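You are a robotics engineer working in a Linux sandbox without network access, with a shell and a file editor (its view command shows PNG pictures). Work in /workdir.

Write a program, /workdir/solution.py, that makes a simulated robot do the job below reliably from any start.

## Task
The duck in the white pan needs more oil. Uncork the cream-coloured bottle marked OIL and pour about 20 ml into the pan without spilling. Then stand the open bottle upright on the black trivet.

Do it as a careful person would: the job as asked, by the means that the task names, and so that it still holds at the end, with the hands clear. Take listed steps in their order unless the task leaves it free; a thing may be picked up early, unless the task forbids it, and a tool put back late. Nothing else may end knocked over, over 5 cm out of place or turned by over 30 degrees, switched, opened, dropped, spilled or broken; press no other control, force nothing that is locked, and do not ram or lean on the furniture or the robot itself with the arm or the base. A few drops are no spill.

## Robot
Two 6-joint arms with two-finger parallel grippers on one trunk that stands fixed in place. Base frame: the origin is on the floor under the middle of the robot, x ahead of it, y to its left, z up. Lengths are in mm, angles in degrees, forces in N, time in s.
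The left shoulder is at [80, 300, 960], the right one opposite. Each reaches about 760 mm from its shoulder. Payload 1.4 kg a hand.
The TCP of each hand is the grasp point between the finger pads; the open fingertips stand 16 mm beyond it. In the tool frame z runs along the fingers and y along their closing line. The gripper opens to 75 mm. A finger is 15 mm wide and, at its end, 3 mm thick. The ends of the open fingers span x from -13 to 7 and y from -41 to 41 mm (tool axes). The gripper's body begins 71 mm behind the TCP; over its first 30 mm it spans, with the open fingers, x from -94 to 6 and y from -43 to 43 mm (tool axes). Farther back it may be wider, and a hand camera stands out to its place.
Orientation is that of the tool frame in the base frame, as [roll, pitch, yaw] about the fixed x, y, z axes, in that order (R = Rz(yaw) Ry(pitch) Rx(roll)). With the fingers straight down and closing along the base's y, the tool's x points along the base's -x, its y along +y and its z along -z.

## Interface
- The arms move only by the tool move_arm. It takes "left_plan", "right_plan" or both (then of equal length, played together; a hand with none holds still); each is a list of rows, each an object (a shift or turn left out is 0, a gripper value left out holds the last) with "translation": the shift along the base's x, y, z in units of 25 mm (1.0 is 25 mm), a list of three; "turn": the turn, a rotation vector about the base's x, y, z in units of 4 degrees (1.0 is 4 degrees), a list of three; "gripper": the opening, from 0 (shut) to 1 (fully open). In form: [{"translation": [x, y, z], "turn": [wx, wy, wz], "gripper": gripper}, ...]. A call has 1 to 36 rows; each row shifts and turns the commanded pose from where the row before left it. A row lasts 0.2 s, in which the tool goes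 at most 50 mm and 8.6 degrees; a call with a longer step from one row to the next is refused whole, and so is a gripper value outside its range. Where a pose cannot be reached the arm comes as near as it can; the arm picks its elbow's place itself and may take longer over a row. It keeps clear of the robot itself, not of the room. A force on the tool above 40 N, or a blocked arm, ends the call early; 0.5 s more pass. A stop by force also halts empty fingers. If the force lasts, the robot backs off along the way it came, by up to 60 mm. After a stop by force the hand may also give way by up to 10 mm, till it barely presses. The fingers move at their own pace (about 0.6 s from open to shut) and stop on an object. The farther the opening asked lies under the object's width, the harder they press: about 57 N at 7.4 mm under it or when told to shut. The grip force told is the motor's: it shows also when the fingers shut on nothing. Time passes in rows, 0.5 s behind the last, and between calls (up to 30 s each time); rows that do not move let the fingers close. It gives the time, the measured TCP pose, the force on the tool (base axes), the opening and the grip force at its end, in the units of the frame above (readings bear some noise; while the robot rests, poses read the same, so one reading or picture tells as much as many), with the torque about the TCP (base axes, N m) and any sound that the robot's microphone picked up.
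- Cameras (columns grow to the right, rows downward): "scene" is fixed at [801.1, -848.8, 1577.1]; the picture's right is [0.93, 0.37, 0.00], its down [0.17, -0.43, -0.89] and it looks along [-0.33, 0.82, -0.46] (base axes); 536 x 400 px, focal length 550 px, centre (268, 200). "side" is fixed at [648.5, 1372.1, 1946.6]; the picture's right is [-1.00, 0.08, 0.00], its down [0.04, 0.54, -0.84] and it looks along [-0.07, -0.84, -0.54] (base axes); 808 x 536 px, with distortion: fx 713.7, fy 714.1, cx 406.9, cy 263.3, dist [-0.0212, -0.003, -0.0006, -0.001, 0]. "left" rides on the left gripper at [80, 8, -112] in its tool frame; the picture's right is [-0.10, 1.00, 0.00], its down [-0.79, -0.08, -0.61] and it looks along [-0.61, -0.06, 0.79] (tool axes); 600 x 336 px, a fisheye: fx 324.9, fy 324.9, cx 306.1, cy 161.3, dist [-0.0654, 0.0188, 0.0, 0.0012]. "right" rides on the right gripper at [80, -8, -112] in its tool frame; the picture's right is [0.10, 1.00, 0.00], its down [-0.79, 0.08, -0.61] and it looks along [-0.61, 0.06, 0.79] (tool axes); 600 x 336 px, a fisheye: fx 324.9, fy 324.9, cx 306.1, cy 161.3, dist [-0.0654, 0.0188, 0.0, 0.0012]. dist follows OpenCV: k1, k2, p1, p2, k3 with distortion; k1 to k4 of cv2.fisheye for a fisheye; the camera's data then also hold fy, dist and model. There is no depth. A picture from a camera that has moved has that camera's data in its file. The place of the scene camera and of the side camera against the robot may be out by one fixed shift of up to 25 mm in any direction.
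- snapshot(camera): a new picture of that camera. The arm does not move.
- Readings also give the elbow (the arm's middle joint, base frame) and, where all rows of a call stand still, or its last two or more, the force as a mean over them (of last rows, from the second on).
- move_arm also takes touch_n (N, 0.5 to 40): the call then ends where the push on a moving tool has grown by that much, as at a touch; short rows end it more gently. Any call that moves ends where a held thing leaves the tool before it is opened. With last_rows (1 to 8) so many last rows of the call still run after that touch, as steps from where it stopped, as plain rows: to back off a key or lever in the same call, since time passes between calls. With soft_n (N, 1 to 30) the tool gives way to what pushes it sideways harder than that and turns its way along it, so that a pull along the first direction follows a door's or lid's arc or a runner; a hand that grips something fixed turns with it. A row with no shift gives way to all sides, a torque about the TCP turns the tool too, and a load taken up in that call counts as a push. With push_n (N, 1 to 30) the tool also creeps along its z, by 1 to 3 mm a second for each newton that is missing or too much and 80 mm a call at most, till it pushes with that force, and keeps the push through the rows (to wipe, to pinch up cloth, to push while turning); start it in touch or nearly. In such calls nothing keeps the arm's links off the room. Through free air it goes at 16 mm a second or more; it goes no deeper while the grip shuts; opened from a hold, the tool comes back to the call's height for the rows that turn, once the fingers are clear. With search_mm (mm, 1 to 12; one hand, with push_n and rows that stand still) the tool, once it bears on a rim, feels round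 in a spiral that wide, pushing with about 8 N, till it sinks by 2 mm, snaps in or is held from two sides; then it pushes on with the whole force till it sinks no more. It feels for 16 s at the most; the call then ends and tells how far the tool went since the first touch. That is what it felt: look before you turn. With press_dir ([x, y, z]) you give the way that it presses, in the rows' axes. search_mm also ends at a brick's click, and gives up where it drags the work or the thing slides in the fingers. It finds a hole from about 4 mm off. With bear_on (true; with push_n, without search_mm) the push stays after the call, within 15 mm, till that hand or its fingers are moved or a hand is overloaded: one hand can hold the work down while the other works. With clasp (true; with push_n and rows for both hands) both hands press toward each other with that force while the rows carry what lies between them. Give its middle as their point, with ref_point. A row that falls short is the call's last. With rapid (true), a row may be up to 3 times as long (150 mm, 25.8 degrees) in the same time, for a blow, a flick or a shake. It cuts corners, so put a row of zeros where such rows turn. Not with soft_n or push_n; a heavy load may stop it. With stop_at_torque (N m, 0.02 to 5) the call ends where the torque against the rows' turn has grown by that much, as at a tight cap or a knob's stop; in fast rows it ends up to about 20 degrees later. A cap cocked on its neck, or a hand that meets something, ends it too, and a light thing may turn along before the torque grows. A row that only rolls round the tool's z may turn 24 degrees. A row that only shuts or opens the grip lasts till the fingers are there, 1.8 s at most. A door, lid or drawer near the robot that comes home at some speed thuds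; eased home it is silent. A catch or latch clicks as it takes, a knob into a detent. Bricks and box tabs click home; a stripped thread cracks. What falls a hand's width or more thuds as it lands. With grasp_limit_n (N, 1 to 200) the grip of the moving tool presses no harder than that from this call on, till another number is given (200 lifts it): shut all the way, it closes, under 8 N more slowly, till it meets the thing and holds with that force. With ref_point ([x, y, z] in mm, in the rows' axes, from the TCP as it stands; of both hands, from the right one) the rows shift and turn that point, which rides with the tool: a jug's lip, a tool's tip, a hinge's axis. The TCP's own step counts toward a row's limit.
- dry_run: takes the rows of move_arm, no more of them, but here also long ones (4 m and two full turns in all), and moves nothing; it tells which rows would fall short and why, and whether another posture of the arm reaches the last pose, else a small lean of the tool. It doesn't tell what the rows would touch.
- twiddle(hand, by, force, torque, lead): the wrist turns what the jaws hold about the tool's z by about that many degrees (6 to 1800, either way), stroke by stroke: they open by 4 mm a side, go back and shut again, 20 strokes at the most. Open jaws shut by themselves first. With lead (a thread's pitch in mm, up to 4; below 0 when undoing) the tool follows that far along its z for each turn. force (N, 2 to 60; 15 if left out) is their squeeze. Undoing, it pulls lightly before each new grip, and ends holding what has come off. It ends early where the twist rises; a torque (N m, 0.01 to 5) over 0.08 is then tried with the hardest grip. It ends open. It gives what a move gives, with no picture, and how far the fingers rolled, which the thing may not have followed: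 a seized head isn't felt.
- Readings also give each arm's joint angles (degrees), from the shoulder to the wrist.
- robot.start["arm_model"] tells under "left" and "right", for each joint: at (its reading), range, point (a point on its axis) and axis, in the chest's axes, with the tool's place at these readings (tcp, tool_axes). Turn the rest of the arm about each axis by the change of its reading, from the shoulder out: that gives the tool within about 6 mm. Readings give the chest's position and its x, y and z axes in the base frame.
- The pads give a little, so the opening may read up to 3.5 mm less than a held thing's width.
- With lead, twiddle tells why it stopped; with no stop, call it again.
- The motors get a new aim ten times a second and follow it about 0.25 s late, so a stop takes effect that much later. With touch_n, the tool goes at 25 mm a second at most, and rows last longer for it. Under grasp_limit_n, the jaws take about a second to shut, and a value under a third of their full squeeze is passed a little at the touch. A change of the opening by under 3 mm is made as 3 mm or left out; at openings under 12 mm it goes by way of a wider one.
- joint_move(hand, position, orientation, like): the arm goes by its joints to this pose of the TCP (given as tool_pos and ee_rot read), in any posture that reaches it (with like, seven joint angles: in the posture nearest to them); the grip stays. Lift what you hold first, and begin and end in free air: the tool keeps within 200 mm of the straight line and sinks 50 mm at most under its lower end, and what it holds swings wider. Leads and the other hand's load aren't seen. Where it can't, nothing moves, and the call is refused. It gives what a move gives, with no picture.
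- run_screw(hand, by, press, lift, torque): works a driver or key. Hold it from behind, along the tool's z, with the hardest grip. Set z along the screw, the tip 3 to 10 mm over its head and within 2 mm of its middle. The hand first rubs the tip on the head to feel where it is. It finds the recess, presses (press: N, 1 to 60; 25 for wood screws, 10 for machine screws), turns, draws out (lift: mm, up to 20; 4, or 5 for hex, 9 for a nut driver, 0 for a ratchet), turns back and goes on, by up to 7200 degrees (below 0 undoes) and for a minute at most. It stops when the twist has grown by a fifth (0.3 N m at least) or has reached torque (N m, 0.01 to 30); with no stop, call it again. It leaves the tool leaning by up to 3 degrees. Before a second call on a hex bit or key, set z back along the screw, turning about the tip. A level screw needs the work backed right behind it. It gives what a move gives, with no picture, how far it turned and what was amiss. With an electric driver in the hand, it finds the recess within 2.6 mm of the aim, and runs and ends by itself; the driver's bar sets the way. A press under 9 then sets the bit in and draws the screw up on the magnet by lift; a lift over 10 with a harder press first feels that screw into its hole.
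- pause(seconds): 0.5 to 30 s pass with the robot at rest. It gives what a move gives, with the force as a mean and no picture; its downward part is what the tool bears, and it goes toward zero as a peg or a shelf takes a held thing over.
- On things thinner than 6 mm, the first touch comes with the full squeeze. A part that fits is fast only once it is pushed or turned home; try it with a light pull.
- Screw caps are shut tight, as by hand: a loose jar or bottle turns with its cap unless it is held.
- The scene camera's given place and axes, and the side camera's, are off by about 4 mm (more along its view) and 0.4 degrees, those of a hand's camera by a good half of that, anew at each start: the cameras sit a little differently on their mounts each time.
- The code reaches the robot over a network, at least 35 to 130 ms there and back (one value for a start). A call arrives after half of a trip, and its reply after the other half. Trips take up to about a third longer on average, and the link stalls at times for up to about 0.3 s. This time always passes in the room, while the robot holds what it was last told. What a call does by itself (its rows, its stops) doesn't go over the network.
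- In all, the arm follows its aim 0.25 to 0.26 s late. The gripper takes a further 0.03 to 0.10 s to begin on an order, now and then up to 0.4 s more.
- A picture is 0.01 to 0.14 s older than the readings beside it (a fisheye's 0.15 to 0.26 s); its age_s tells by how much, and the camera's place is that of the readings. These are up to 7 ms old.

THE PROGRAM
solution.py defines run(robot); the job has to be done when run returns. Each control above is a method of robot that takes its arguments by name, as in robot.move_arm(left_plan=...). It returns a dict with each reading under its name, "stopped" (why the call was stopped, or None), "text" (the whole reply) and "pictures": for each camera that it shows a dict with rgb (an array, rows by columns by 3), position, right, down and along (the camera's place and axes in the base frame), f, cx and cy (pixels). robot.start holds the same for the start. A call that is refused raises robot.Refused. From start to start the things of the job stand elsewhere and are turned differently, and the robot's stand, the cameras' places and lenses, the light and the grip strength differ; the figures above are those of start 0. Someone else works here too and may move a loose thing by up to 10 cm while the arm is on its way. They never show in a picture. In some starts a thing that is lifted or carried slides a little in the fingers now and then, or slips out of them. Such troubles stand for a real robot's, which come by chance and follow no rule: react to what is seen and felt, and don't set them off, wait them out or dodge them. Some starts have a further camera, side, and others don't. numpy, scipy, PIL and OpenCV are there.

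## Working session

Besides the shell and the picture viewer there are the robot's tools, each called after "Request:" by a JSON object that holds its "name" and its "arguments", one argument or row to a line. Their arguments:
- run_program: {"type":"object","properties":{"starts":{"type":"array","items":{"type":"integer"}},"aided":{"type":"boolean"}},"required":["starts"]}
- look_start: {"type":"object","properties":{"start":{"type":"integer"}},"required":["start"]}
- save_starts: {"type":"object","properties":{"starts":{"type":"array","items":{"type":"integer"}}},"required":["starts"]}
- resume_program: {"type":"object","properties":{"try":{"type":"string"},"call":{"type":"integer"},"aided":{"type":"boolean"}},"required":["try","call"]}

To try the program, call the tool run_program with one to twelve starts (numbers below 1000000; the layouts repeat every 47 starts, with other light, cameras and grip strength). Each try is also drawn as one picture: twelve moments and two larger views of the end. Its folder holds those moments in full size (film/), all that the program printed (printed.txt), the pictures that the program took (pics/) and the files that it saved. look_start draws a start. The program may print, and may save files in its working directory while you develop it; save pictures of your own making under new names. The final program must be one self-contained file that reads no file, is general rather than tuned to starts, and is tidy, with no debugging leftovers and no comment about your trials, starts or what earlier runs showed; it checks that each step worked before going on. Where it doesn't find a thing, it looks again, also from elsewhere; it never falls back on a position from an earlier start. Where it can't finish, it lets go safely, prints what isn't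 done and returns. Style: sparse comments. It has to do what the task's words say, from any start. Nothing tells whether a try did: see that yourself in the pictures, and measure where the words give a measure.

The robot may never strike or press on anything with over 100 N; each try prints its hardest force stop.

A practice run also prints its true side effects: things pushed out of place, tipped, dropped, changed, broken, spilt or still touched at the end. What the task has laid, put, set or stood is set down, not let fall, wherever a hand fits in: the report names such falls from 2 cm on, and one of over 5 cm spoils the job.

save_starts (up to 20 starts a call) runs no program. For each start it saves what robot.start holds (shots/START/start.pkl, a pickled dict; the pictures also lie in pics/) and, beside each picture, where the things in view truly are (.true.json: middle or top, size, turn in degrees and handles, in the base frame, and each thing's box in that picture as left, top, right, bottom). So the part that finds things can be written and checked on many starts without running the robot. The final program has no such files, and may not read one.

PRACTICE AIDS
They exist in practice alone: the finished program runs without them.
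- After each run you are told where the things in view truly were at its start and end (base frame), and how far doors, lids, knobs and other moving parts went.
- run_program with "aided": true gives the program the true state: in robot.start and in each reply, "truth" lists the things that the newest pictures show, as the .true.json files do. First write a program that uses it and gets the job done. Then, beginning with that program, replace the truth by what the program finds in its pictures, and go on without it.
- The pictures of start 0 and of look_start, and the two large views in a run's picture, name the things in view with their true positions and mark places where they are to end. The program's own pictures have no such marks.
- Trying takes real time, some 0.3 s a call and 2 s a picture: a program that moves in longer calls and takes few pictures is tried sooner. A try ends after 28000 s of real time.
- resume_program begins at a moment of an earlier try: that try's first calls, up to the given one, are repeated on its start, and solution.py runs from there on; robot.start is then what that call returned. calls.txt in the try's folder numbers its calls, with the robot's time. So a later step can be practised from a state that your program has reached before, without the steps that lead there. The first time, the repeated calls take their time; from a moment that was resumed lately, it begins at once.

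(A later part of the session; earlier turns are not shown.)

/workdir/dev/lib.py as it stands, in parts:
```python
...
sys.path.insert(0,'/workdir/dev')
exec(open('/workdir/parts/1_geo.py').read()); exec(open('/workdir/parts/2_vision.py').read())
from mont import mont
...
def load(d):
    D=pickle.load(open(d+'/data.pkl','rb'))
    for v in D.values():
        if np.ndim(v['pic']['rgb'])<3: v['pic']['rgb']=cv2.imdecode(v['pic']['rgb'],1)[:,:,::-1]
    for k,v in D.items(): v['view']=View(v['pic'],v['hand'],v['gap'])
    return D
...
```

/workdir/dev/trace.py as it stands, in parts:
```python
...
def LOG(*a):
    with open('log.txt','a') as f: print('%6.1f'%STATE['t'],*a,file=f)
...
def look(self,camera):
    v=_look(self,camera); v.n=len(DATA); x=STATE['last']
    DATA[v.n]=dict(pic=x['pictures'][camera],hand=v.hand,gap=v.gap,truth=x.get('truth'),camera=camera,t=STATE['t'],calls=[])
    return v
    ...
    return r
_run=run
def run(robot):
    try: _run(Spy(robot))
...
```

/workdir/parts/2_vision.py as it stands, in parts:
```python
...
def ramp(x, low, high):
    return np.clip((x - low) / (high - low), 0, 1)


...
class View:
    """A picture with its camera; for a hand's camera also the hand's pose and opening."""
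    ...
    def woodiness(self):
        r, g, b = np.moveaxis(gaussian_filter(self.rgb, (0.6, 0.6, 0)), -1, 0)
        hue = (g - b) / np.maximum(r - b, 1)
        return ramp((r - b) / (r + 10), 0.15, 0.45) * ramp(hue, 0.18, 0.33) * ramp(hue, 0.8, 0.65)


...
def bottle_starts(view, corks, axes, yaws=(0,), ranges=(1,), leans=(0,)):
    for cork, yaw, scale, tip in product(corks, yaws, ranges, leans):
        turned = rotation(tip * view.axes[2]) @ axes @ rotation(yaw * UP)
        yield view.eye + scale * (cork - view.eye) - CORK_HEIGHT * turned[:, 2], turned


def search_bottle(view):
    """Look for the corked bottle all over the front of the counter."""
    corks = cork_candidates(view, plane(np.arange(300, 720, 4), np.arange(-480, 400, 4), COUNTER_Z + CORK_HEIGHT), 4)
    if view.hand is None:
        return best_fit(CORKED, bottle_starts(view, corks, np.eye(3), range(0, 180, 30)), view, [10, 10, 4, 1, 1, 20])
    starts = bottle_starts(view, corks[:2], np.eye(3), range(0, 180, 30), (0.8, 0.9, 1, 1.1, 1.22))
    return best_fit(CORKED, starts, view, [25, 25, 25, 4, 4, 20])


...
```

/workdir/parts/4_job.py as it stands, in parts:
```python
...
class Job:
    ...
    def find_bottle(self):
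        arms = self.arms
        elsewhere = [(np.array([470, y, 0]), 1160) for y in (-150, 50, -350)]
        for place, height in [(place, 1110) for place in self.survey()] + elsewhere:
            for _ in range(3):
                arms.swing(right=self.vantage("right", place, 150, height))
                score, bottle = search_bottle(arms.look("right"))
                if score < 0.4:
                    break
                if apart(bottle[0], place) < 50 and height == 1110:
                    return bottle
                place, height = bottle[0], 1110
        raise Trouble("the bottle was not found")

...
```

View /workdir/dev/v.png

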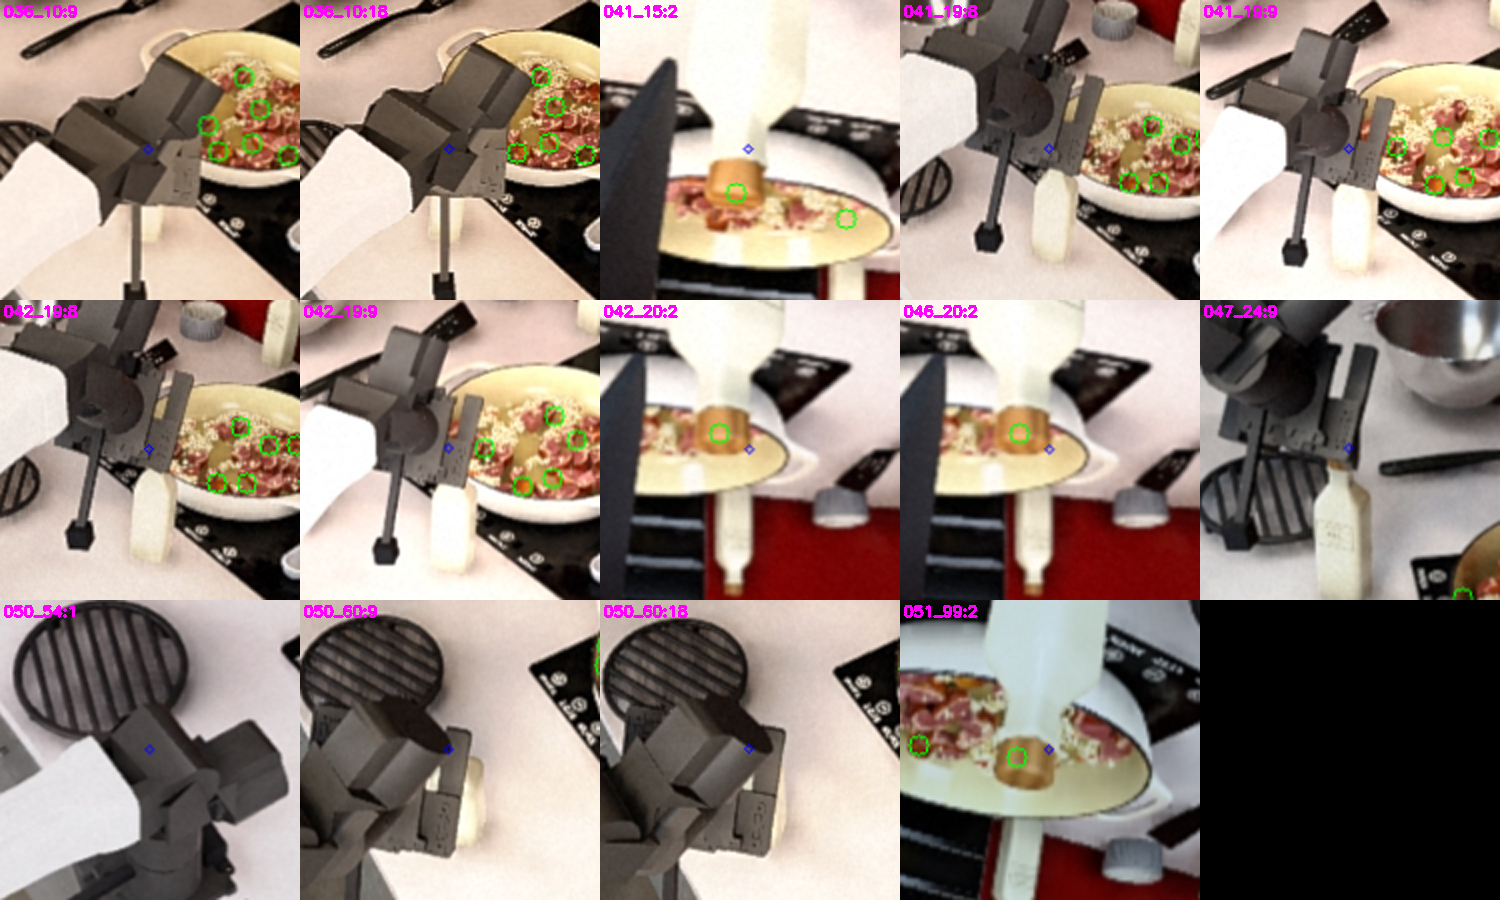

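```bash
cd /workdir && python - <<'E'
p='parts/2_vision.py'; s=open(p).read()
s=s.replace("""        r, g, b = np.moveaxis(gaussian_filter(self.rgb, (0.6, 0.6, 0)), -1, 0)
        hue = (g - b) / np.maximum(r - b, 1)
        return ramp((r - b) / (r + 10), 0.15, 0.45) * ramp(hue, 0.18, 0.33) * ramp(hue, 0.8, 0.65)
""","""        white = np.percentile(self.rgb[::4, ::4], 92, axis=(0, 1)).astype(np.float32) + 1
        r, g, b = np.moveaxis(gaussian_filter(self.rgb * white.mean() / white, (0.6, 0.6, 0)), -1, 0)
        hue = (g - b) / np.maximum(r - b, 1)
        return ramp((r - b) / (r + 10), 0.2, 0.5) * ramp(hue, 0.18, 0.33) * ramp(hue, 0.8, 0.65)
""")
s=s.replace("bottle_starts(view, corks[:2], np.eye(3), range(0, 180, 30), (0.8, 0.9, 1, 1.1, 1.22))","bottle_starts(view, corks[:3], np.eye(3), range(0, 180, 30), (0.8, 0.9, 1, 1.1, 1.22))")
open(p,'w').write(s)
E
cd dev && cat > t63.py <<'E'
from lib import *
from multiprocessing import Pool
S=pickle.load(open('corked.pkl','rb'))
def f(s):
    pic=dict(s['pic'],rgb=cv2.imdecode(s['pic']['rgb'],1)[:,:,::-1]); v=View(pic,s['hand'],s['gap']); t=time.time()
    r=globals()[s['kind']](v,*s['args'])
    return s['name'],s['kind'],s['camera'],s['res'][0],r[0],np.linalg.norm(r[1][0]-s['res'][1][0]) if r[1] and s['res'][1] else -1,time.time()-t
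with Pool(2) as P: R=P.map(f,[s for i,s in enumerate(S) if s['kind']=='search_bottle' or i%3==0])
for k in sorted({r[1:3] for r in R}):
    a=np.array([r[3:] for r in R if r[1:3]==k]); print(k,len(a),'old',np.percentile(a[:,0],[0,5,50]).round(2)*100,'new',np.percentile(a[:,1],[0,5,50]).round(2)*100,'t',a[:,3].mean())
    print('   ',[(r[0],round(r[3],2),round(r[4],2),round(r[5])) for r in R if r[1:3]==k and (abs(r[3]-r[4])>0.08 or r[4]<0.45 and k[1] in('left','right'))])
E
OMP_NUM_THREADS=1 OPENBLAS_NUM_THREADS=1 python t63.py
```

```text
('measure_corked', 'left') 30 old [58. 63. 75.] new [57. 64. 75.] t 0.25204169750213623
    []
('measure_corked', 'right') 75 old [46. 49. 61.] new [45. 49. 62.] t 0.4256042448679606
    []
('search_bottle', 'right') 92 old [20. 35. 59.] new [33. 50. 59.] t 0.3899155803348707
    [('051_99:2', 0.44, 0.44, 0), ('052_157:2', 0.23, 0.63, 11), ('052_157:3', 0.21, 0.62, 127), ('052_157:4', 0.2, 0.67, 136), ('052_157:5', 0.21, 0.33, 156), ('052_157:7', 0.21, 0.61, 20)]
('search_bottle', 'scene') 86 old [19. 23. 61.] new [19. 24. 61.] t 0.13076913911242818
    []
('search_bottle', 'side') 86 old [19. 37. 56.] new [19. 37. 57.] t 0.152903207512789
    [('041_19:9', 0.27, 0.19, 128), ('050_54:1', 0.27, 0.19, 123)]
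```

```bash
cd /workdir && sed -i 's/                if score < 0.4:\n                    break\n                if apart(bottle/XX/' parts/4_job.py && python - <<'E'
p='parts/4_job.py'; s=open(p).read()
s=s.replace("""                score, bottle = search_bottle(arms.look("right"))
                if score < 0.4:""","""                score, bottle = search_bottle(arms.look("right"))
                if score < 0.33:""")
open(p,'w').write(s)
p='dev/trace.py'; s=open(p).read()
if '_yellowing' not in s:
    s=s.replace("_run=run\n","""_yellowing=yellowing
def yellowing(a,b,rim):
    r=_yellowing(a,b,rim); LOG('  yellowing',a.n,b.n,'%.3f'%r); DATA[b.n]['rim']=rim; return r
_run=run
""")
open(p,'w').write(s)
E
rm -rf dev/parts_v6; cp -r parts dev/parts_v6; ./build.sh dev/trace.py
```

```text
(no output)
```

Request:
{"name": "run_program", "arguments": {
  "starts": [188,189,192,193,195,197,199,204,207,210,223,225],
  "aided": true
}}

```text
start 188: the program ran to its end; ended at 203 s after 278 calls; force stops 0; side effects: none; picture: runs/053_start188/film.png
truly, at the start (base frame, mm): oil bottle middle [420.0, -154.0, 976.0], turned 37.0 degrees; shallow casserole pan middle [770.0, -60.0, 934.0], turned -90.0 degrees; trivet top [430.0, 206.0, 918.0], turned -119.0 degrees; trivet middle [430.0, 206.0, 909.0], turned -119.0 degrees; cork stopper middle [420.0, -154.0, 1055.0], turned 37.0 degrees; hob power key middle [624.0, 60.0, 905.0], slid to -0.0 (shut 0.0, open 2.0); top drawer unit drawer middle [640.0, 400.0, 777.0], slid to 0.0 (shut 0.0, open 635.0); slotted turner middle [758.0, 267.0, 916.0], turned -2.0 degrees; steel mixing bowl middle [715.0, 450.0, 950.0], turned -90.0 degrees; minus key middle [624.0, 15.0, 905.0], slid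 to -0.0 (shut 0.0, open 2.0)
truly, at the end (base frame, mm): oil bottle middle [434.0, 197.0, 994.0], turned 54.0 degrees; shallow casserole pan middle [770.0, -60.0, 934.0], turned -90.0 degrees; trivet top [430.0, 206.0, 918.0], turned -119.0 degrees; trivet middle [430.0, 206.0, 909.0], turned -119.0 degrees; hob power key middle [624.0, 60.0, 905.0], slid to -0.0 (shut 0.0, open 2.0); cork stopper middle [479.0, 439.0, 912.0], turned -82.0 degrees; minus key middle [624.0, 15.0, 905.0], slid to -0.0 (shut 0.0, open 2.0); plus key middle [624.0, -25.0, 905.0], slid to -0.0 (shut 0.0, open 2.0); duck piece middle [668.0, 4.0, 924.0], turned -90.0 degrees; duck piece middle [698.0, 43.0, 924.0], turned -91.0 degrees; duck piece middle [691.0, 6.0, 920.0], turned -90.0 degrees; left zone key middle [624.0, -90.0, 905.0], slid to -0.0 (shut 0.0, open 2.0); duck piece middle [706.0, 16.0, 920.0], turned -90.0 degrees; duck piece middle [729.0, 52.0, 925.0], turned -90.0 degrees; duck piece middle [685.0, -57.0, 919.0], turned -90.0 degrees; duck piece middle [665.0, -86.0, 921.0], turned -90.0 degrees
truly, parts that move: hob power key slides from 0 (shut) to 2 (open) mm: -0 at the start, -0 to -0 on the way, -0 at the end; top drawer unit drawer slides from 0 (shut) to 635 (open) mm: 0 at the start, 0 to 0 on the way, 0 at the end; minus key slides from 0 (shut) to 2 (open) mm: -0 at the start, -0 to -0 on the way, -0 at the end; right zone key slides from 0 (shut) to 2 (open) mm: -0 at the start, -0 to -0 on the way, -0 at the end; middle zone key slides from 0 (shut) to 2 (open) mm: -0 at the start, -0 to -0 on the way, -0 at the end; left zone key slides from 0 (shut) to 2 (open) mm: -0 at the start, -0 to -0 on the way, -0 at the end; plus key slides from 0 (shut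) to 2 (open) mm: -0 at the start, -0 to -0 on the way, -0 at the end

start 189: the program ran to its end; ended at 174 s after 302 calls; force stops 0; side effects: none; picture: runs/053_start189/film.png
truly, at the start (base frame, mm): oil bottle middle [414.0, -125.0, 976.0], turned -96.0 degrees; shallow casserole pan middle [770.0, -110.0, 934.0], turned -90.0 degrees; trivet top [418.0, 130.0, 918.0], turned 164.0 degrees; trivet middle [418.0, 130.0, 909.0], turned 164.0 degrees; cork stopper middle [414.0, -125.0, 1055.0], turned -96.0 degrees; top drawer unit drawer middle [640.0, 350.0, 777.0], slid to 0.0 (shut 0.0, open 635.0); steel mixing bowl middle [715.0, 400.0, 950.0], turned -90.0 degrees; slotted turner middle [758.0, 217.0, 916.0], turned -2.0 degrees; hob power key middle [624.0, 10.0, 905.0], slid to -0.0 (shut 0.0, open 2.0)
truly, at the end (base frame, mm): oil bottle middle [410.0, 140.0, 994.0], turned -39.0 degrees; shallow casserole pan middle [770.0, -110.0, 934.0], turned -90.0 degrees; trivet top [418.0, 130.0, 918.0], turned 164.0 degrees; trivet middle [418.0, 130.0, 909.0], turned 164.0 degrees; cork stopper middle [437.0, 340.0, 911.0], turned 80.0 degrees; hob power key middle [624.0, 10.0, 905.0], slid to -0.0 (shut 0.0, open 2.0); minus key middle [624.0, -35.0, 905.0], slid to -0.0 (shut 0.0, open 2.0); plus key middle [624.0, -75.0, 905.0], slid to -0.0 (shut 0.0, open 2.0); duck piece middle [668.0, -46.0, 924.0], turned -90.0 degrees; duck piece middle [698.0, -7.0, 924.0], turned -90.0 degrees; duck piece middle [691.0, -44.0, 920.0], turned -90.0 degrees; duck piece middle [706.0, -34.0, 920.0], turned -90.0 degrees; duck piece middle [685.0, -107.0, 919.0], turned -90.0 degrees; duck piece middle [665.0, -136.0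, 921.0], turned -90.0 degrees; duck piece middle [729.0, 2.0, 925.0], turned -90.0 degrees
truly, parts that move: top drawer unit drawer slides from 0 (shut) to 635 (open) mm: 0 at the start, 0 to 0 on the way, 0 at the end; hob power key slides from 0 (shut) to 2 (open) mm: -0 at the start, -0 to -0 on the way, -0 at the end; middle zone key slides from 0 (shut) to 2 (open) mm: -0 at the start, -0 to -0 on the way, -0 at the end; left zone key slides from 0 (shut) to 2 (open) mm: -0 at the start, -0 to -0 on the way, -0 at the end; right zone key slides from 0 (shut) to 2 (open) mm: -0 at the start, -0 to -0 on the way, -0 at the end; plus key slides from 0 (shut) to 2 (open) mm: -0 at the start, -0 to -0 on the way, -0 at the end; minus key slides from 0 (shut) to 2 (open) mm: -0 at the start, -0 to -0 on the way, -0 at the end

start 192: the program ran to its end; ended at 186 s after 321 calls; force stops 0; side effects: none; picture: runs/053_start192/film.png
truly, at the start (base frame, mm): oil bottle middle [451.0, -75.0, 976.0], turned 77.0 degrees; shallow casserole pan middle [770.0, 40.0, 934.0], turned -90.0 degrees; trivet top [476.0, 121.0, 918.0], turned 66.0 degrees; trivet middle [476.0, 121.0, 909.0], turned 66.0 degrees; hob power key middle [624.0, 160.0, 905.0], slid to -0.0 (shut 0.0, open 2.0); minus key middle [624.0, 115.0, 905.0], slid to -0.0 (shut 0.0, open 2.0); cork stopper middle [451.0, -75.0, 1055.0], turned 77.0 degrees; plus key middle [624.0, 75.0, 905.0], slid to -0.0 (shut 0.0, open 2.0); duck piece middle [668.0, 104.0, 924.0], turned -90.0 degrees; duck piece middle [698.0, 143.0, 924.0], turned -90.0 degrees; slotted turner middle [758.0, 367.0, 916.0], turned -2.0 degrees; duck piece middle [691.0, 106.0, 920.0], turned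 -90.0 degrees; left zone key middle [624.0, 10.0, 905.0], slid to -0.0 (shut 0.0, open 2.0)
truly, at the end (base frame, mm): oil bottle middle [483.0, 130.0, 994.0], turned 132.0 degrees; shallow casserole pan middle [770.0, 40.0, 934.0], turned -90.0 degrees; trivet top [476.0, 121.0, 918.0], turned 66.0 degrees; trivet middle [476.0, 121.0, 909.0], turned 66.0 degrees; cork stopper middle [502.0, 334.0, 913.0], turned -88.0 degrees; plus key middle [624.0, 75.0, 905.0], slid to -0.0 (shut 0.0, open 2.0); left zone key middle [624.0, 10.0, 905.0], slid to -0.0 (shut 0.0, open 2.0); minus key middle [624.0, 115.0, 905.0], slid to -0.0 (shut 0.0, open 2.0); hob power key middle [624.0, 160.0, 905.0], slid to -0.0 (shut 0.0, open 2.0); middle zone key middle [624.0, -45.0, 905.0], slid to -0.0 (shut 0.0, open 2.0); duck piece middle [668.0, 104.0, 924.0], turned -90.0 degrees; duck piece middle [685.0, 43.0, 919.0], turned -90.0 degrees; right zone key middle [624.0, -100.0, 905.0], slid to -0.0 (shut 0.0, open 2.0); duck piece middle [691.0, 106.0, 920.0], turned -90.0 degrees; duck piece middle [690.0, -4.0, 923.0], turned -90.0 degrees; duck piece middle [698.0, 143.0, 924.0], turned -90.0 degrees
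truly, parts that move: hob power key slides from 0 (shut) to 2 (open) mm: -0 at the start, -0 to -0 on the way, -0 at the end; minus key slides from 0 (shut) to 2 (open) mm: -0 at the start, -0 to -0 on the way, -0 at the end; plus key slides from 0 (shut) to 2 (open) mm: -0 at the start, -0 to -0 on the way, -0 at the end; left zone key slides from 0 (shut) to 2 (open) mm: -0 at the start, -0 to -0 on the way, -0 at the end; right zone key slides from 0 (shut) to 2 (open) mm: -0 at the start, -0 to -0 on the way, -0 at the end; middle zone key slides from 0 (shut) to 2 (open) mm: -0 at the start, -0 to -0 on the way, -0 at the end; top pan drawer unit pan drawer slides from 0 (shut) to 635 (open) mm: 0 at the start, 0 to 0 on the way, 0 at the end; top drawer unit drawer slides from 0 (shut) to 635 (open) mm: 0 at the start, 0 to 0 on the way, 0 at the end

start 193: the program ran to its end; ended at 204 s after 344 calls; force stops 0; side effects: none; picture: runs/053_start193/film.png
truly, at the start (base frame, mm): oil bottle middle [514.0, -132.0, 976.0], turned 63.0 degrees; shallow casserole pan middle [770.0, -60.0, 934.0], turned -90.0 degrees; trivet top [460.0, 27.0, 918.0], turned -108.0 degrees; trivet middle [460.0, 27.0, 909.0], turned -108.0 degrees; hob power key middle [624.0, 60.0, 905.0], slid to -0.0 (shut 0.0, open 2.0); cork stopper middle [514.0, -132.0, 1055.0], turned 63.0 degrees; top drawer unit drawer middle [640.0, 400.0, 777.0], slid to 0.0 (shut 0.0, open 635.0); slotted turner middle [758.0, 267.0, 916.0], turned -2.0 degrees; steel mixing bowl middle [715.0, 450.0, 950.0], turned -90.0 degrees; minus key middle [624.0, 15.0, 905.0], slid to -0.0 (shut 0.0, open 2.0)
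truly, at the end (base frame, mm): oil bottle middle [473.0, 44.0, 994.0], turned 131.0 degrees; shallow casserole pan middle [770.0, -60.0, 934.0], turned -90.0 degrees; trivet top [460.0, 27.0, 918.0], turned -108.0 degrees; trivet middle [460.0, 27.0, 909.0], turned -108.0 degrees; cork stopper middle [481.0, 233.0, 913.0], turned -97.0 degrees; plus key middle [624.0, -25.0, 905.0], slid to -0.0 (shut 0.0, open 2.0); minus key middle [624.0, 15.0, 905.0], slid to -0.0 (shut 0.0, open 2.0); left zone key middle [624.0, -90.0, 905.0], slid to -0.0 (shut 0.0, open 2.0); hob power key middle [624.0, 60.0, 905.0], slid to -0.0 (shut 0.0, open 2.0); middle zone key middle [624.0, -145.0, 905.0], slid to -0.0 (shut 0.0, open 2.0); duck piece middle [668.0, 4.0, 924.0], turned -90.0 degrees; duck piece middle [665.0, -86.0, 921.0], turned -90.0 degrees; duck piece middle [685.0, -57.0, 919.0], turned -90.0 degrees; right zone key middle [624.0, -200.0, 905.0], slid to -0.0 (shut 0.0, open 2.0); duck piece middle [691.0, 6.0, 920.0], turned -90.0 degrees; duck piece middle [680.0, -140.0, 921.0], turned -90.0 degrees
truly, parts that move: hob power key slides from 0 (shut) to 2 (open) mm: -0 at the start, -0 to -0 on the way, -0 at the end; top drawer unit drawer slides from 0 (shut) to 635 (open) mm: 0 at the start, 0 to 0 on the way, 0 at the end; minus key slides from 0 (shut) to 2 (open) mm: -0 at the start, -0 to -0 on the way, -0 at the end; right zone key slides from 0 (shut) to 2 (open) mm: -0 at the start, -0 to -0 on the way, -0 at the end; middle zone key slides from 0 (shut) to 2 (open) mm: -0 at the start, -0 to -0 on the way, -0 at the end; left zone key slides from 0 (shut) to 2 (open) mm: -0 at the start, -0 to -0 on the way, -0 at the end; plus key slides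 from 0 (shut) to 2 (open) mm: -0 at the start, -0 to -0 on the way, -0 at the end

start 195: the program ran to its end; ended at 193 s after 297 calls; force stops 2, the hardest at 40 N; side effects: none; picture: runs/053_start195/film.png
truly, at the start (base frame, mm): oil bottle middle [422.0, -183.0, 976.0], turned 53.0 degrees; shallow casserole pan middle [820.0, -210.0, 934.0], turned -90.0 degrees; trivet top [482.0, 28.0, 918.0], turned -110.0 degrees; cork stopper middle [422.0, -183.0, 1055.0], turned 53.0 degrees; trivet middle [482.0, 28.0, 909.0], turned -110.0 degrees; middle zone key middle [674.0, -295.0, 905.0], slid to -0.0 (shut 0.0, open 2.0); right zone key middle [674.0, -350.0, 905.0], slid to -0.0 (shut 0.0, open 2.0); left zone key middle [674.0, -240.0, 905.0], slid to -0.0 (shut 0.0, open 2.0); plus key middle [674.0, -175.0, 905.0], slid to -0.0 (shut 0.0, open 2.0); top drawer unit drawer middle [690.0, 250.0, 777.0], slid to 0.0 (shut 0.0, open 635.0); minus key middle [674.0, -135.0, 905.0], slid to -0.0 (shut 0.0, open 2.0); duck piece middle [715.0, -236.0, 921.0], turned -90.0 degrees; hob power key middle [674.0, -90.0, 905.0], slid to -0.0 (shut 0.0, open 2.0); duck piece middle [730.0, -290.0, 921.0], turned -90.0 degrees; top pan drawer unit pan drawer middle [689.0, -450.0, 776.0], slid to 0.0 (shut 0.0, open 635.0); duck piece middle [735.0, -207.0, 919.0], turned -90.0 degrees
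truly, at the end (base frame, mm): oil bottle middle [483.0, 35.0, 994.0], turned 41.0 degrees; shallow casserole pan middle [820.0, -210.0, 934.0], turned -90.0 degrees; trivet top [482.0, 28.0, 918.0], turned -110.0 degrees; trivet middle [482.0, 28.0, 909.0], turned -110.0 degrees; cork stopper middle [502.0, 228.0, 913.0], turned 167.0 degrees; hob power key middle [674.0, -90.0, 905.0], slid to -0.0 (shut 0.0, open 2.0); minus key middle [674.0, -135.0, 905.0], slid to -0.0 (shut 0.0, open 2.0); plus key middle [674.0, -175.0, 905.0], slid to -0.0 (shut 0.0, open 2.0); duck piece middle [729.0, -151.0, 925.0], turned -127.0 degrees; duck piece middle [749.0, -106.0, 924.0], turned -95.0 degrees; left zone key middle [674.0, -240.0, 905.0], slid to -0.0 (shut 0.0, open 2.0); duck piece middle [737.0, -190.0, 923.0], turned 145.0 degrees; duck piece middle [761.0, -144.0, 917.0], turned 29.0 degrees; duck piece middle [728.0, -221.0, 926.0], turned -119.0 degrees
truly, parts that move: middle zone key slides from 0 (shut) to 2 (open) mm: -0 at the start, -0 to -0 on the way, -0 at the end; right zone key slides from 0 (shut) to 2 (open) mm: -0 at the start, -0 to -0 on the way, -0 at the end; left zone key slides from 0 (shut) to 2 (open) mm: -0 at the start, -0 to -0 on the way, -0 at the end; plus key slides from 0 (shut) to 2 (open) mm: -0 at the start, -0 to -0 on the way, -0 at the end; top drawer unit drawer slides from 0 (shut) to 635 (open) mm: 0 at the start, 0 to 0 on the way, 0 at the end; minus key slides from 0 (shut) to 2 (open) mm: -0 at the start, -0 to -0 on the way, -0 at the end; hob power key slides from 0 (shut) to 2 (open) mm: -0 at the start, -0 to -0 on the way, -0 at the end; top pan drawer unit pan drawer slides from 0 (shut) to 635 (open)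 mm: 0 at the start, 0 to 0 on the way, 0 at the end

start 197: the program ran to its end; ended at 194 s after 322 calls; force stops 0; side effects: none; picture: runs/053_start197/film.png
truly, at the start (base frame, mm): oil bottle middle [518.0, -304.0, 976.0], turned 63.0 degrees; shallow casserole pan middle [820.0, -210.0, 934.0], turned -90.0 degrees; trivet top [471.0, 93.0, 918.0], turned -118.0 degrees; trivet middle [471.0, 93.0, 909.0], turned -118.0 degrees; cork stopper middle [518.0, -304.0, 1055.0], turned 63.0 degrees; middle zone key middle [674.0, -295.0, 905.0], slid to -0.0 (shut 0.0, open 2.0); right zone key middle [674.0, -350.0, 905.0], slid to -0.0 (shut 0.0, open 2.0); left zone key middle [674.0, -240.0, 905.0], slid to -0.0 (shut 0.0, open 2.0); plus key middle [674.0, -175.0, 905.0], slid to -0.0 (shut 0.0, open 2.0); top drawer unit drawer middle [690.0, 250.0, 777.0], slid to 0.0 (shut 0.0, open 635.0); minus key middle [674.0, -135.0, 905.0], slid to -0.0 (shut 0.0, open 2.0); duck piece middle [715.0, -236.0, 921.0], turned -90.0 degrees; top pan drawer unit pan drawer middle [689.0, -450.0, 776.0], slid to 0.0 (shut 0.0, open 635.0); duck piece middle [730.0, -290.0, 921.0], turned -90.0 degrees; hob power key middle [674.0, -90.0, 905.0], slid to -0.0 (shut 0.0, open 2.0); duck piece middle [735.0, -207.0, 919.0], turned -90.0 degrees
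truly, at the end (base frame, mm): oil bottle middle [480.0, 97.0, 994.0], turned 135.0 degrees; shallow casserole pan middle [820.0, -210.0, 934.0], turned -90.0 degrees; trivet top [471.0, 93.0, 918.0], turned -118.0 degrees; trivet middle [471.0, 93.0, 909.0], turned -118.0 degrees; cork stopper middle [491.0, 299.0, 913.0], turned -88.0 degrees; hob power key middle [674.0, -90.0, 905.0], slid to -0.0 (shut 0.0, open 2.0); minus key middle [674.0, -135.0, 905.0], slid to -0.0 (shut 0.0, open 2.0); plus key middle [674.0, -175.0, 905.0], slid to -0.0 (shut 0.0, open 2.0); duck piece middle [718.0, -146.0, 924.0], turned -90.0 degrees; duck piece middle [748.0, -107.0, 924.0], turned -91.0 degrees; slotted turner middle [808.0, 117.0, 916.0], turned -2.0 degrees; duck piece middle [741.0, -144.0, 920.0], turned -90.0 degrees; duck piece middle [756.0, -134.0, 920.0], turned -90.0 degrees; duck piece middle [779.0, -98.0, 925.0], turned -90.0 degrees
truly, parts that move: middle zone key slides from 0 (shut) to 2 (open) mm: -0 at the start, -0 to -0 on the way, -0 at the end; right zone key slides from 0 (shut) to 2 (open) mm: -0 at the start, -0 to -0 on the way, -0 at the end; left zone key slides from 0 (shut) to 2 (open) mm: -0 at the start, -0 to -0 on the way, -0 at the end; plus key slides from 0 (shut) to 2 (open) mm: -0 at the start, -0 to -0 on the way, -0 at the end; top drawer unit drawer slides from 0 (shut) to 635 (open) mm: 0 at the start, 0 to 0 on the way, 0 at the end; minus key slides from 0 (shut) to 2 (open) mm: -0 at the start, -0 to -0 on the way, -0 at the end; top pan drawer unit pan drawer slides from 0 (shut) to 635 (open) mm: 0 at the start, 0 to 0 on the way, 0 at the end; hob power key slides from 0 (shut) to 2 (open) mm: -0 at the start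, -0 to -0 on the way, -0 at the end

start 199: the program ran to its end; ended at 173 s after 272 calls; force stops 0; side effects: none; picture: runs/053_start199/film.png
truly, at the start (base frame, mm): oil bottle middle [402.0, -116.0, 976.0], turned -17.0 degrees; shallow casserole pan middle [770.0, -160.0, 934.0], turned -90.0 degrees; trivet top [435.0, 53.0, 918.0], turned 162.0 degrees; trivet middle [435.0, 53.0, 909.0], turned 162.0 degrees; cork stopper middle [402.0, -116.0, 1055.0], turned -17.0 degrees; steel mixing bowl middle [715.0, 350.0, 950.0], turned -90.0 degrees; top drawer unit drawer middle [640.0, 300.0, 777.0], slid to 0.0 (shut 0.0, open 635.0); right zone key middle [624.0, -300.0, 905.0], slid to -0.0 (shut 0.0, open 2.0)
truly, at the end (base frame, mm): oil bottle middle [444.0, 64.0, 994.0], turned 45.0 degrees; shallow casserole pan middle [770.0, -160.0, 934.0], turned -90.0 degrees; trivet top [435.0, 53.0, 918.0], turned 162.0 degrees; trivet middle [435.0, 53.0, 909.0], turned 162.0 degrees; cork stopper middle [464.0, 269.0, 913.0], turned 175.0 degrees; hob power key middle [624.0, -40.0, 905.0], slid to -0.0 (shut 0.0, open 2.0); minus key middle [624.0, -85.0, 905.0], slid to -0.0 (shut 0.0, open 2.0); plus key middle [624.0, -125.0, 905.0], slid to -0.0 (shut 0.0, open 2.0); duck piece middle [668.0, -96.0, 924.0], turned -90.0 degrees; left zone key middle [624.0, -190.0, 905.0], slid to -0.0 (shut 0.0, open 2.0); duck piece middle [698.0, -57.0, 924.0], turned -91.0 degrees; duck piece middle [691.0, -94.0, 920.0], turned -90.0 degrees; duck piece middle [706.0, -84.0, 920.0], turned -90.0 degrees; duck piece middle [685.0, -157.0, 919.0], turned -90.0 degrees; duck piece middle [665.0, -186.0, 921.0], turned -90.0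 degrees; duck piece middle [729.0, -48.0, 925.0], turned -90.0 degrees
truly, parts that move: top drawer unit drawer slides from 0 (shut) to 635 (open) mm: 0 at the start, 0 to 0 on the way, 0 at the end; right zone key slides from 0 (shut) to 2 (open) mm: -0 at the start, -0 to -0 on the way, -0 at the end; left zone key slides from 0 (shut) to 2 (open) mm: -0 at the start, -0 to -0 on the way, -0 at the end; middle zone key slides from 0 (shut) to 2 (open) mm: -0 at the start, -0 to -0 on the way, -0 at the end; plus key slides from 0 (shut) to 2 (open) mm: -0 at the start, -0 to -0 on the way, -0 at the end; minus key slides from 0 (shut) to 2 (open) mm: -0 at the start, -0 to -0 on the way, -0 at the end; hob power key slides from 0 (shut) to 2 (open) mm: -0 at the start, -0 to -0 on the way, -0 at the end

start 204: the program ran to its end; ended at 233 s after 333 calls; force stops 0; side effects: none; picture: runs/053_start204/film.png
truly, at the start (base frame, mm): oil bottle middle [502.0, -92.0, 976.0], turned 103.0 degrees; shallow casserole pan middle [770.0, -60.0, 934.0], turned -90.0 degrees; trivet top [438.0, 88.0, 918.0], turned -78.0 degrees; trivet middle [438.0, 88.0, 909.0], turned -78.0 degrees; hob power key middle [624.0, 60.0, 905.0], slid to -0.0 (shut 0.0, open 2.0); top drawer unit drawer middle [640.0, 400.0, 777.0], slid to 0.0 (shut 0.0, open 635.0); slotted turner middle [758.0, 267.0, 916.0], turned -2.0 degrees; cork stopper middle [502.0, -92.0, 1055.0], turned 103.0 degrees; steel mixing bowl middle [715.0, 450.0, 950.0], turned -90.0 degrees; minus key middle [624.0, 15.0, 905.0], slid to -0.0 (shut 0.0, open 2.0)
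truly, at the end (base frame, mm): oil bottle middle [436.0, 71.0, 994.0], turned 137.0 degrees; shallow casserole pan middle [770.0, -60.0, 934.0], turned -90.0 degrees; trivet top [438.0, 88.0, 918.0], turned -78.0 degrees; trivet middle [438.0, 88.0, 909.0], turned -78.0 degrees; cork stopper middle [459.0, 282.0, 913.0], turned -92.0 degrees; minus key middle [624.0, 15.0, 905.0], slid to -0.0 (shut 0.0, open 2.0); plus key middle [624.0, -25.0, 905.0], slid to -0.0 (shut 0.0, open 2.0); hob power key middle [624.0, 60.0, 905.0], slid to -0.0 (shut 0.0, open 2.0); left zone key middle [624.0, -90.0, 905.0], slid to -0.0 (shut 0.0, open 2.0); middle zone key middle [624.0, -145.0, 905.0], slid to -0.0 (shut 0.0, open 2.0); duck piece middle [689.0, -9.0, 924.0], turned -130.0 degrees; duck piece middle [688.0, -60.0, 926.0], turned 59.0 degrees; duck piece middle [673.0, -98.0, 922.0], turned -82.0 degrees; duck piece middle [698.0, 43.0, 924.0], turned -91.0 degrees; duck piece middle [704.0, 3.0, 920.0], turned -81.0 degrees; right zone key middle [624.0, -200.0, 905.0], slid to -0.0 (shut 0.0, open 2.0)
truly, parts that move: hob power key slides from 0 (shut) to 2 (open) mm: -0 at the start, -0 to -0 on the way, -0 at the end; top drawer unit drawer slides from 0 (shut) to 635 (open) mm: 0 at the start, 0 to 0 on the way, 0 at the end; minus key slides from 0 (shut) to 2 (open) mm: -0 at the start, -0 to -0 on the way, -0 at the end; middle zone key slides from 0 (shut) to 2 (open) mm: -0 at the start, -0 to -0 on the way, -0 at the end; right zone key slides from 0 (shut) to 2 (open) mm: -0 at the start, -0 to -0 on the way, -0 at the end; left zone key slides from 0 (shut) to 2 (open) mm: -0 at the start, -0 to -0 on the way, -0 at the end; plus key slides from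 0 (shut) to 2 (open) mm: -0 at the start, -0 to -0 on the way, -0 at the end

start 207: the program ran to its end; ended at 186 s after 307 calls; force stops 0; side effects: none; picture: runs/053_start207/film.png
truly, at the start (base frame, mm): oil bottle middle [534.0, -78.0, 976.0], turned 120.0 degrees; shallow casserole pan middle [770.0, -10.0, 934.0], turned -90.0 degrees; trivet top [422.0, 168.0, 918.0], turned 48.0 degrees; trivet middle [422.0, 168.0, 909.0], turned 48.0 degrees; hob power key middle [624.0, 110.0, 905.0], slid to -0.0 (shut 0.0, open 2.0); minus key middle [624.0, 65.0, 905.0], slid to -0.0 (shut 0.0, open 2.0); slotted turner middle [758.0, 317.0, 916.0], turned -2.0 degrees; plus key middle [624.0, 25.0, 905.0], slid to -0.0 (shut 0.0, open 2.0); cork stopper middle [534.0, -78.0, 1055.0], turned 120.0 degrees; top drawer unit drawer middle [640.0, 450.0, 777.0], slid to 0.0 (shut 0.0, open 635.0)
truly, at the end (base frame, mm): oil bottle middle [440.0, 185.0, 994.0], turned 141.0 degrees; shallow casserole pan middle [770.0, -10.0, 934.0], turned -90.0 degrees; trivet top [422.0, 168.0, 918.0], turned 48.0 degrees; trivet middle [422.0, 168.0, 909.0], turned 48.0 degrees; cork stopper middle [451.0, 387.0, 913.0], turned -79.0 degrees; hob power key middle [624.0, 110.0, 905.0], slid to -0.0 (shut 0.0, open 2.0); minus key middle [624.0, 65.0, 905.0], slid to -0.0 (shut 0.0, open 2.0); plus key middle [624.0, 25.0, 905.0], slid to -0.0 (shut 0.0, open 2.0); duck piece middle [668.0, 54.0, 924.0], turned -90.0 degrees; left zone key middle [624.0, -40.0, 905.0], slid to -0.0 (shut 0.0, open 2.0); duck piece middle [691.0, 56.0, 920.0], turned -90.0 degrees; duck piece middle [698.0, 93.0, 924.0], turned -91.0 degrees; duck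 piece middle [665.0, -36.0, 921.0], turned -90.0 degrees; duck piece middle [685.0, -7.0, 919.0], turned -90.0 degrees; middle zone key middle [624.0, -95.0, 905.0], slid to -0.0 (shut 0.0, open 2.0); duck piece middle [706.0, 66.0, 920.0], turned -90.0 degrees
truly, parts that move: hob power key slides from 0 (shut) to 2 (open) mm: -0 at the start, -0 to -0 on the way, -0 at the end; minus key slides from 0 (shut) to 2 (open) mm: -0 at the start, -0 to -0 on the way, -0 at the end; plus key slides from 0 (shut) to 2 (open) mm: -0 at the start, -0 to -0 on the way, -0 at the end; top drawer unit drawer slides from 0 (shut) to 635 (open) mm: 0 at the start, 0 to 0 on the way, 0 at the end; right zone key slides from 0 (shut) to 2 (open) mm: -0 at the start, -0 to -0 on the way, -0 at the end; middle zone key slides from 0 (shut) to 2 (open) mm: -0 at the start, -0 to -0 on the way, -0 at the end; left zone key slides from 0 (shut) to 2 (open) mm: -0 at the start, -0 to -0 on the way, -0 at the end

start 210: the program ran to its end; ended at 270 s after 348 calls; force stops 0; side effects: none; picture: runs/053_start210/film.png
truly, at the start (base frame, mm): oil bottle middle [476.0, -212.0, 976.0], turned -6.0 degrees; shallow casserole pan middle [770.0, -110.0, 934.0], turned -90.0 degrees; trivet top [463.0, 90.0, 918.0], turned 164.0 degrees; trivet middle [463.0, 90.0, 909.0], turned 164.0 degrees; cork stopper middle [476.0, -212.0, 1055.0], turned -6.0 degrees; top drawer unit drawer middle [640.0, 350.0, 777.0], slid to 0.0 (shut 0.0, open 635.0); steel mixing bowl middle [715.0, 400.0, 950.0], turned -90.0 degrees; slotted turner middle [758.0, 217.0, 916.0], turned -2.0 degrees
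truly, at the end (base frame, mm): oil bottle middle [456.0, 99.0, 994.0], turned 46.0 degrees; shallow casserole pan middle [770.0, -110.0, 934.0], turned -90.0 degrees; trivet top [463.0, 90.0, 918.0], turned 164.0 degrees; trivet middle [463.0, 90.0, 909.0], turned 164.0 degrees; cork stopper middle [452.0, 298.0, 913.0], turned -180.0 degrees; hob power key middle [624.0, 10.0, 905.0], slid to -0.0 (shut 0.0, open 2.0); minus key middle [624.0, -35.0, 905.0], slid to -0.0 (shut 0.0, open 2.0); plus key middle [624.0, -75.0, 905.0], slid to -0.0 (shut 0.0, open 2.0); duck piece middle [668.0, -46.0, 924.0], turned -90.0 degrees; left zone key middle [624.0, -140.0, 905.0], slid to -0.0 (shut 0.0, open 2.0); duck piece middle [698.0, -7.0, 924.0], turned -91.0 degrees; duck piece middle [691.0, -44.0, 920.0], turned -90.0 degrees; duck piece middle [665.0, -136.0, 921.0], turned -90.0 degrees; duck piece middle [685.0, -107.0, 919.0], turned -90.0 degrees; duck piece middle [706.0, -34.0, 920.0], turned -90.0 degrees; middle zone key middle [624.0, -195.0, 905.0], slid to -0.0 (shut 0.0, open 2.0)
truly, parts that move: top drawer unit drawer slides from 0 (shut) to 635 (open) mm: 0 at the start, 0 to 0 on the way, 0 at the end; right zone key slides from 0 (shut) to 2 (open) mm: -0 at the start, -0 to -0 on the way, -0 at the end; middle zone key slides from 0 (shut) to 2 (open) mm: -0 at the start, -0 to -0 on the way, -0 at the end; left zone key slides from 0 (shut) to 2 (open) mm: -0 at the start, -0 to -0 on the way, -0 at the end; plus key slides from 0 (shut) to 2 (open) mm: -0 at the start, -0 to -0 on the way, -0 at the end; minus key slides from 0 (shut) to 2 (open) mm: -0 at the start, -0 to -0 on the way, -0 at the end; hob power key slides from 0 (shut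) to 2 (open) mm: -0 at the start, -0 to -0 on the way, -0 at the end

start 223: the program ran to its end; ended at 158 s after 247 calls; force stops 0; side effects: none; picture: runs/053_start223/film.png
truly, at the start (base frame, mm): oil bottle middle [408.0, -40.0, 976.0], turned -123.0 degrees; shallow casserole pan middle [770.0, -60.0, 934.0], turned -90.0 degrees; trivet top [445.0, 139.0, 918.0], turned 101.0 degrees; trivet middle [445.0, 139.0, 909.0], turned 101.0 degrees; cork stopper middle [408.0, -40.0, 1055.0], turned -123.0 degrees; hob power key middle [624.0, 60.0, 905.0], slid to -0.0 (shut 0.0, open 2.0); top drawer unit drawer middle [640.0, 400.0, 777.0], slid to 0.0 (shut 0.0, open 635.0); slotted turner middle [758.0, 267.0, 916.0], turned -2.0 degrees; minus key middle [624.0, 15.0, 905.0], slid to -0.0 (shut 0.0, open 2.0); steel mixing bowl middle [715.0, 450.0, 950.0], turned -90.0 degrees
truly, at the end (base frame, mm): oil bottle middle [458.0, 143.0, 994.0], turned -132.0 degrees; shallow casserole pan middle [770.0, -60.0, 934.0], turned -90.0 degrees; trivet top [445.0, 139.0, 918.0], turned 101.0 degrees; trivet middle [445.0, 139.0, 909.0], turned 101.0 degrees; cork stopper middle [470.0, 351.0, 913.0], turned 5.0 degrees; hob power key middle [624.0, 60.0, 905.0], slid to -0.0 (shut 0.0, open 2.0); minus key middle [624.0, 15.0, 905.0], slid to -0.0 (shut 0.0, open 2.0); plus key middle [624.0, -25.0, 905.0], slid to -0.0 (shut 0.0, open 2.0); duck piece middle [668.0, 4.0, 924.0], turned -90.0 degrees; left zone key middle [624.0, -90.0, 905.0], slid to -0.0 (shut 0.0, open 2.0); duck piece middle [691.0, 6.0, 920.0], turned -90.0 degrees; duck piece middle [698.0, 43.0, 924.0], turned -90.0 degrees; duck piece middle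 [665.0, -86.0, 921.0], turned -90.0 degrees; duck piece middle [685.0, -57.0, 919.0], turned -90.0 degrees; duck piece middle [706.0, 16.0, 920.0], turned -90.0 degrees; middle zone key middle [624.0, -145.0, 905.0], slid to -0.0 (shut 0.0, open 2.0)
truly, parts that move: hob power key slides from 0 (shut) to 2 (open) mm: -0 at the start, -0 to -0 on the way, -0 at the end; top drawer unit drawer slides from 0 (shut) to 635 (open) mm: 0 at the start, 0 to 0 on the way, 0 at the end; minus key slides from 0 (shut) to 2 (open) mm: -0 at the start, -0 to -0 on the way, -0 at the end; middle zone key slides from 0 (shut) to 2 (open) mm: -0 at the start, -0 to -0 on the way, -0 at the end; right zone key slides from 0 (shut) to 2 (open) mm: -0 at the start, -0 to -0 on the way, -0 at the end; left zone key slides from 0 (shut) to 2 (open) mm: -0 at the start, -0 to -0 on the way, -0 at the end; plus key slides from 0 (shut) to 2 (open) mm: -0 at the start, -0 to -0 on the way, -0 at the end

start 225: the program ran to its end; ended at 214 s after 381 calls; force stops 0; side effects: none; picture: runs/053_start225/film.png
truly, at the start (base frame, mm): oil bottle middle [486.0, -66.0, 976.0], turned 179.0 degrees; shallow casserole pan middle [770.0, -60.0, 934.0], turned -90.0 degrees; trivet top [422.0, 216.0, 918.0], turned -169.0 degrees; trivet middle [422.0, 216.0, 909.0], turned -169.0 degrees; cork stopper middle [486.0, -66.0, 1055.0], turned 179.0 degrees; hob power key middle [624.0, 60.0, 905.0], slid to -0.0 (shut 0.0, open 2.0); top drawer unit drawer middle [640.0, 400.0, 777.0], slid to 0.0 (shut 0.0, open 635.0); slotted turner middle [758.0, 267.0, 916.0], turned -2.0 degrees; steel mixing bowl middle [715.0, 450.0, 950.0], turned -90.0 degrees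; minus key middle [624.0, 15.0, 905.0], slid to -0.0 (shut 0.0, open 2.0)
truly, at the end (base frame, mm): oil bottle middle [424.0, 210.0, 994.0], turned -128.0 degrees; shallow casserole pan middle [770.0, -60.0, 934.0], turned -90.0 degrees; trivet top [422.0, 216.0, 918.0], turned -169.0 degrees; trivet middle [422.0, 216.0, 909.0], turned -169.0 degrees; cork stopper middle [439.0, 424.0, 913.0], turned 19.0 degrees; hob power key middle [624.0, 60.0, 905.0], slid to -0.0 (shut 0.0, open 2.0); minus key middle [624.0, 15.0, 905.0], slid to -0.0 (shut 0.0, open 2.0); plus key middle [624.0, -25.0, 905.0], slid to -0.0 (shut 0.0, open 2.0); duck piece middle [668.0, 4.0, 924.0], turned -90.0 degrees; duck piece middle [698.0, 43.0, 924.0], turned -91.0 degrees; duck piece middle [691.0, 6.0, 920.0], turned -90.0 degrees; left zone key middle [624.0, -90.0, 905.0], slid to -0.0 (shut 0.0, open 2.0); duck piece middle [706.0, 16.0, 920.0], turned -90.0 degrees; duck piece middle [685.0, -57.0, 919.0], turned -90.0 degrees; duck piece middle [665.0, -86.0, 921.0], turned -90.0 degrees; duck piece middle [729.0, 52.0, 925.0], turned -90.0 degrees
truly, parts that move: hob power key slides from 0 (shut) to 2 (open) mm: -0 at the start, -0 to -0 on the way, -0 at the end; top drawer unit drawer slides from 0 (shut) to 635 (open) mm: 0 at the start, 0 to 0 on the way, 0 at the end; minus key slides from 0 (shut) to 2 (open) mm: -0 at the start, -0 to -0 on the way, -0 at the end; middle zone key slides from 0 (shut) to 2 (open) mm: -0 at the start, -0 to -0 on the way, -0 at the end; right zone key slides from 0 (shut) to 2 (open) mm: -0 at the start, -0 to -0 on the way, -0 at the end; left zone key slides from 0 (shut) to 2 (open) mm: -0 at the start, -0 to -0 on the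 way, -0 at the end; plus key slides from 0 (shut) to 2 (open) mm: -0 at the start, -0 to -0 on the way, -0 at the end
```

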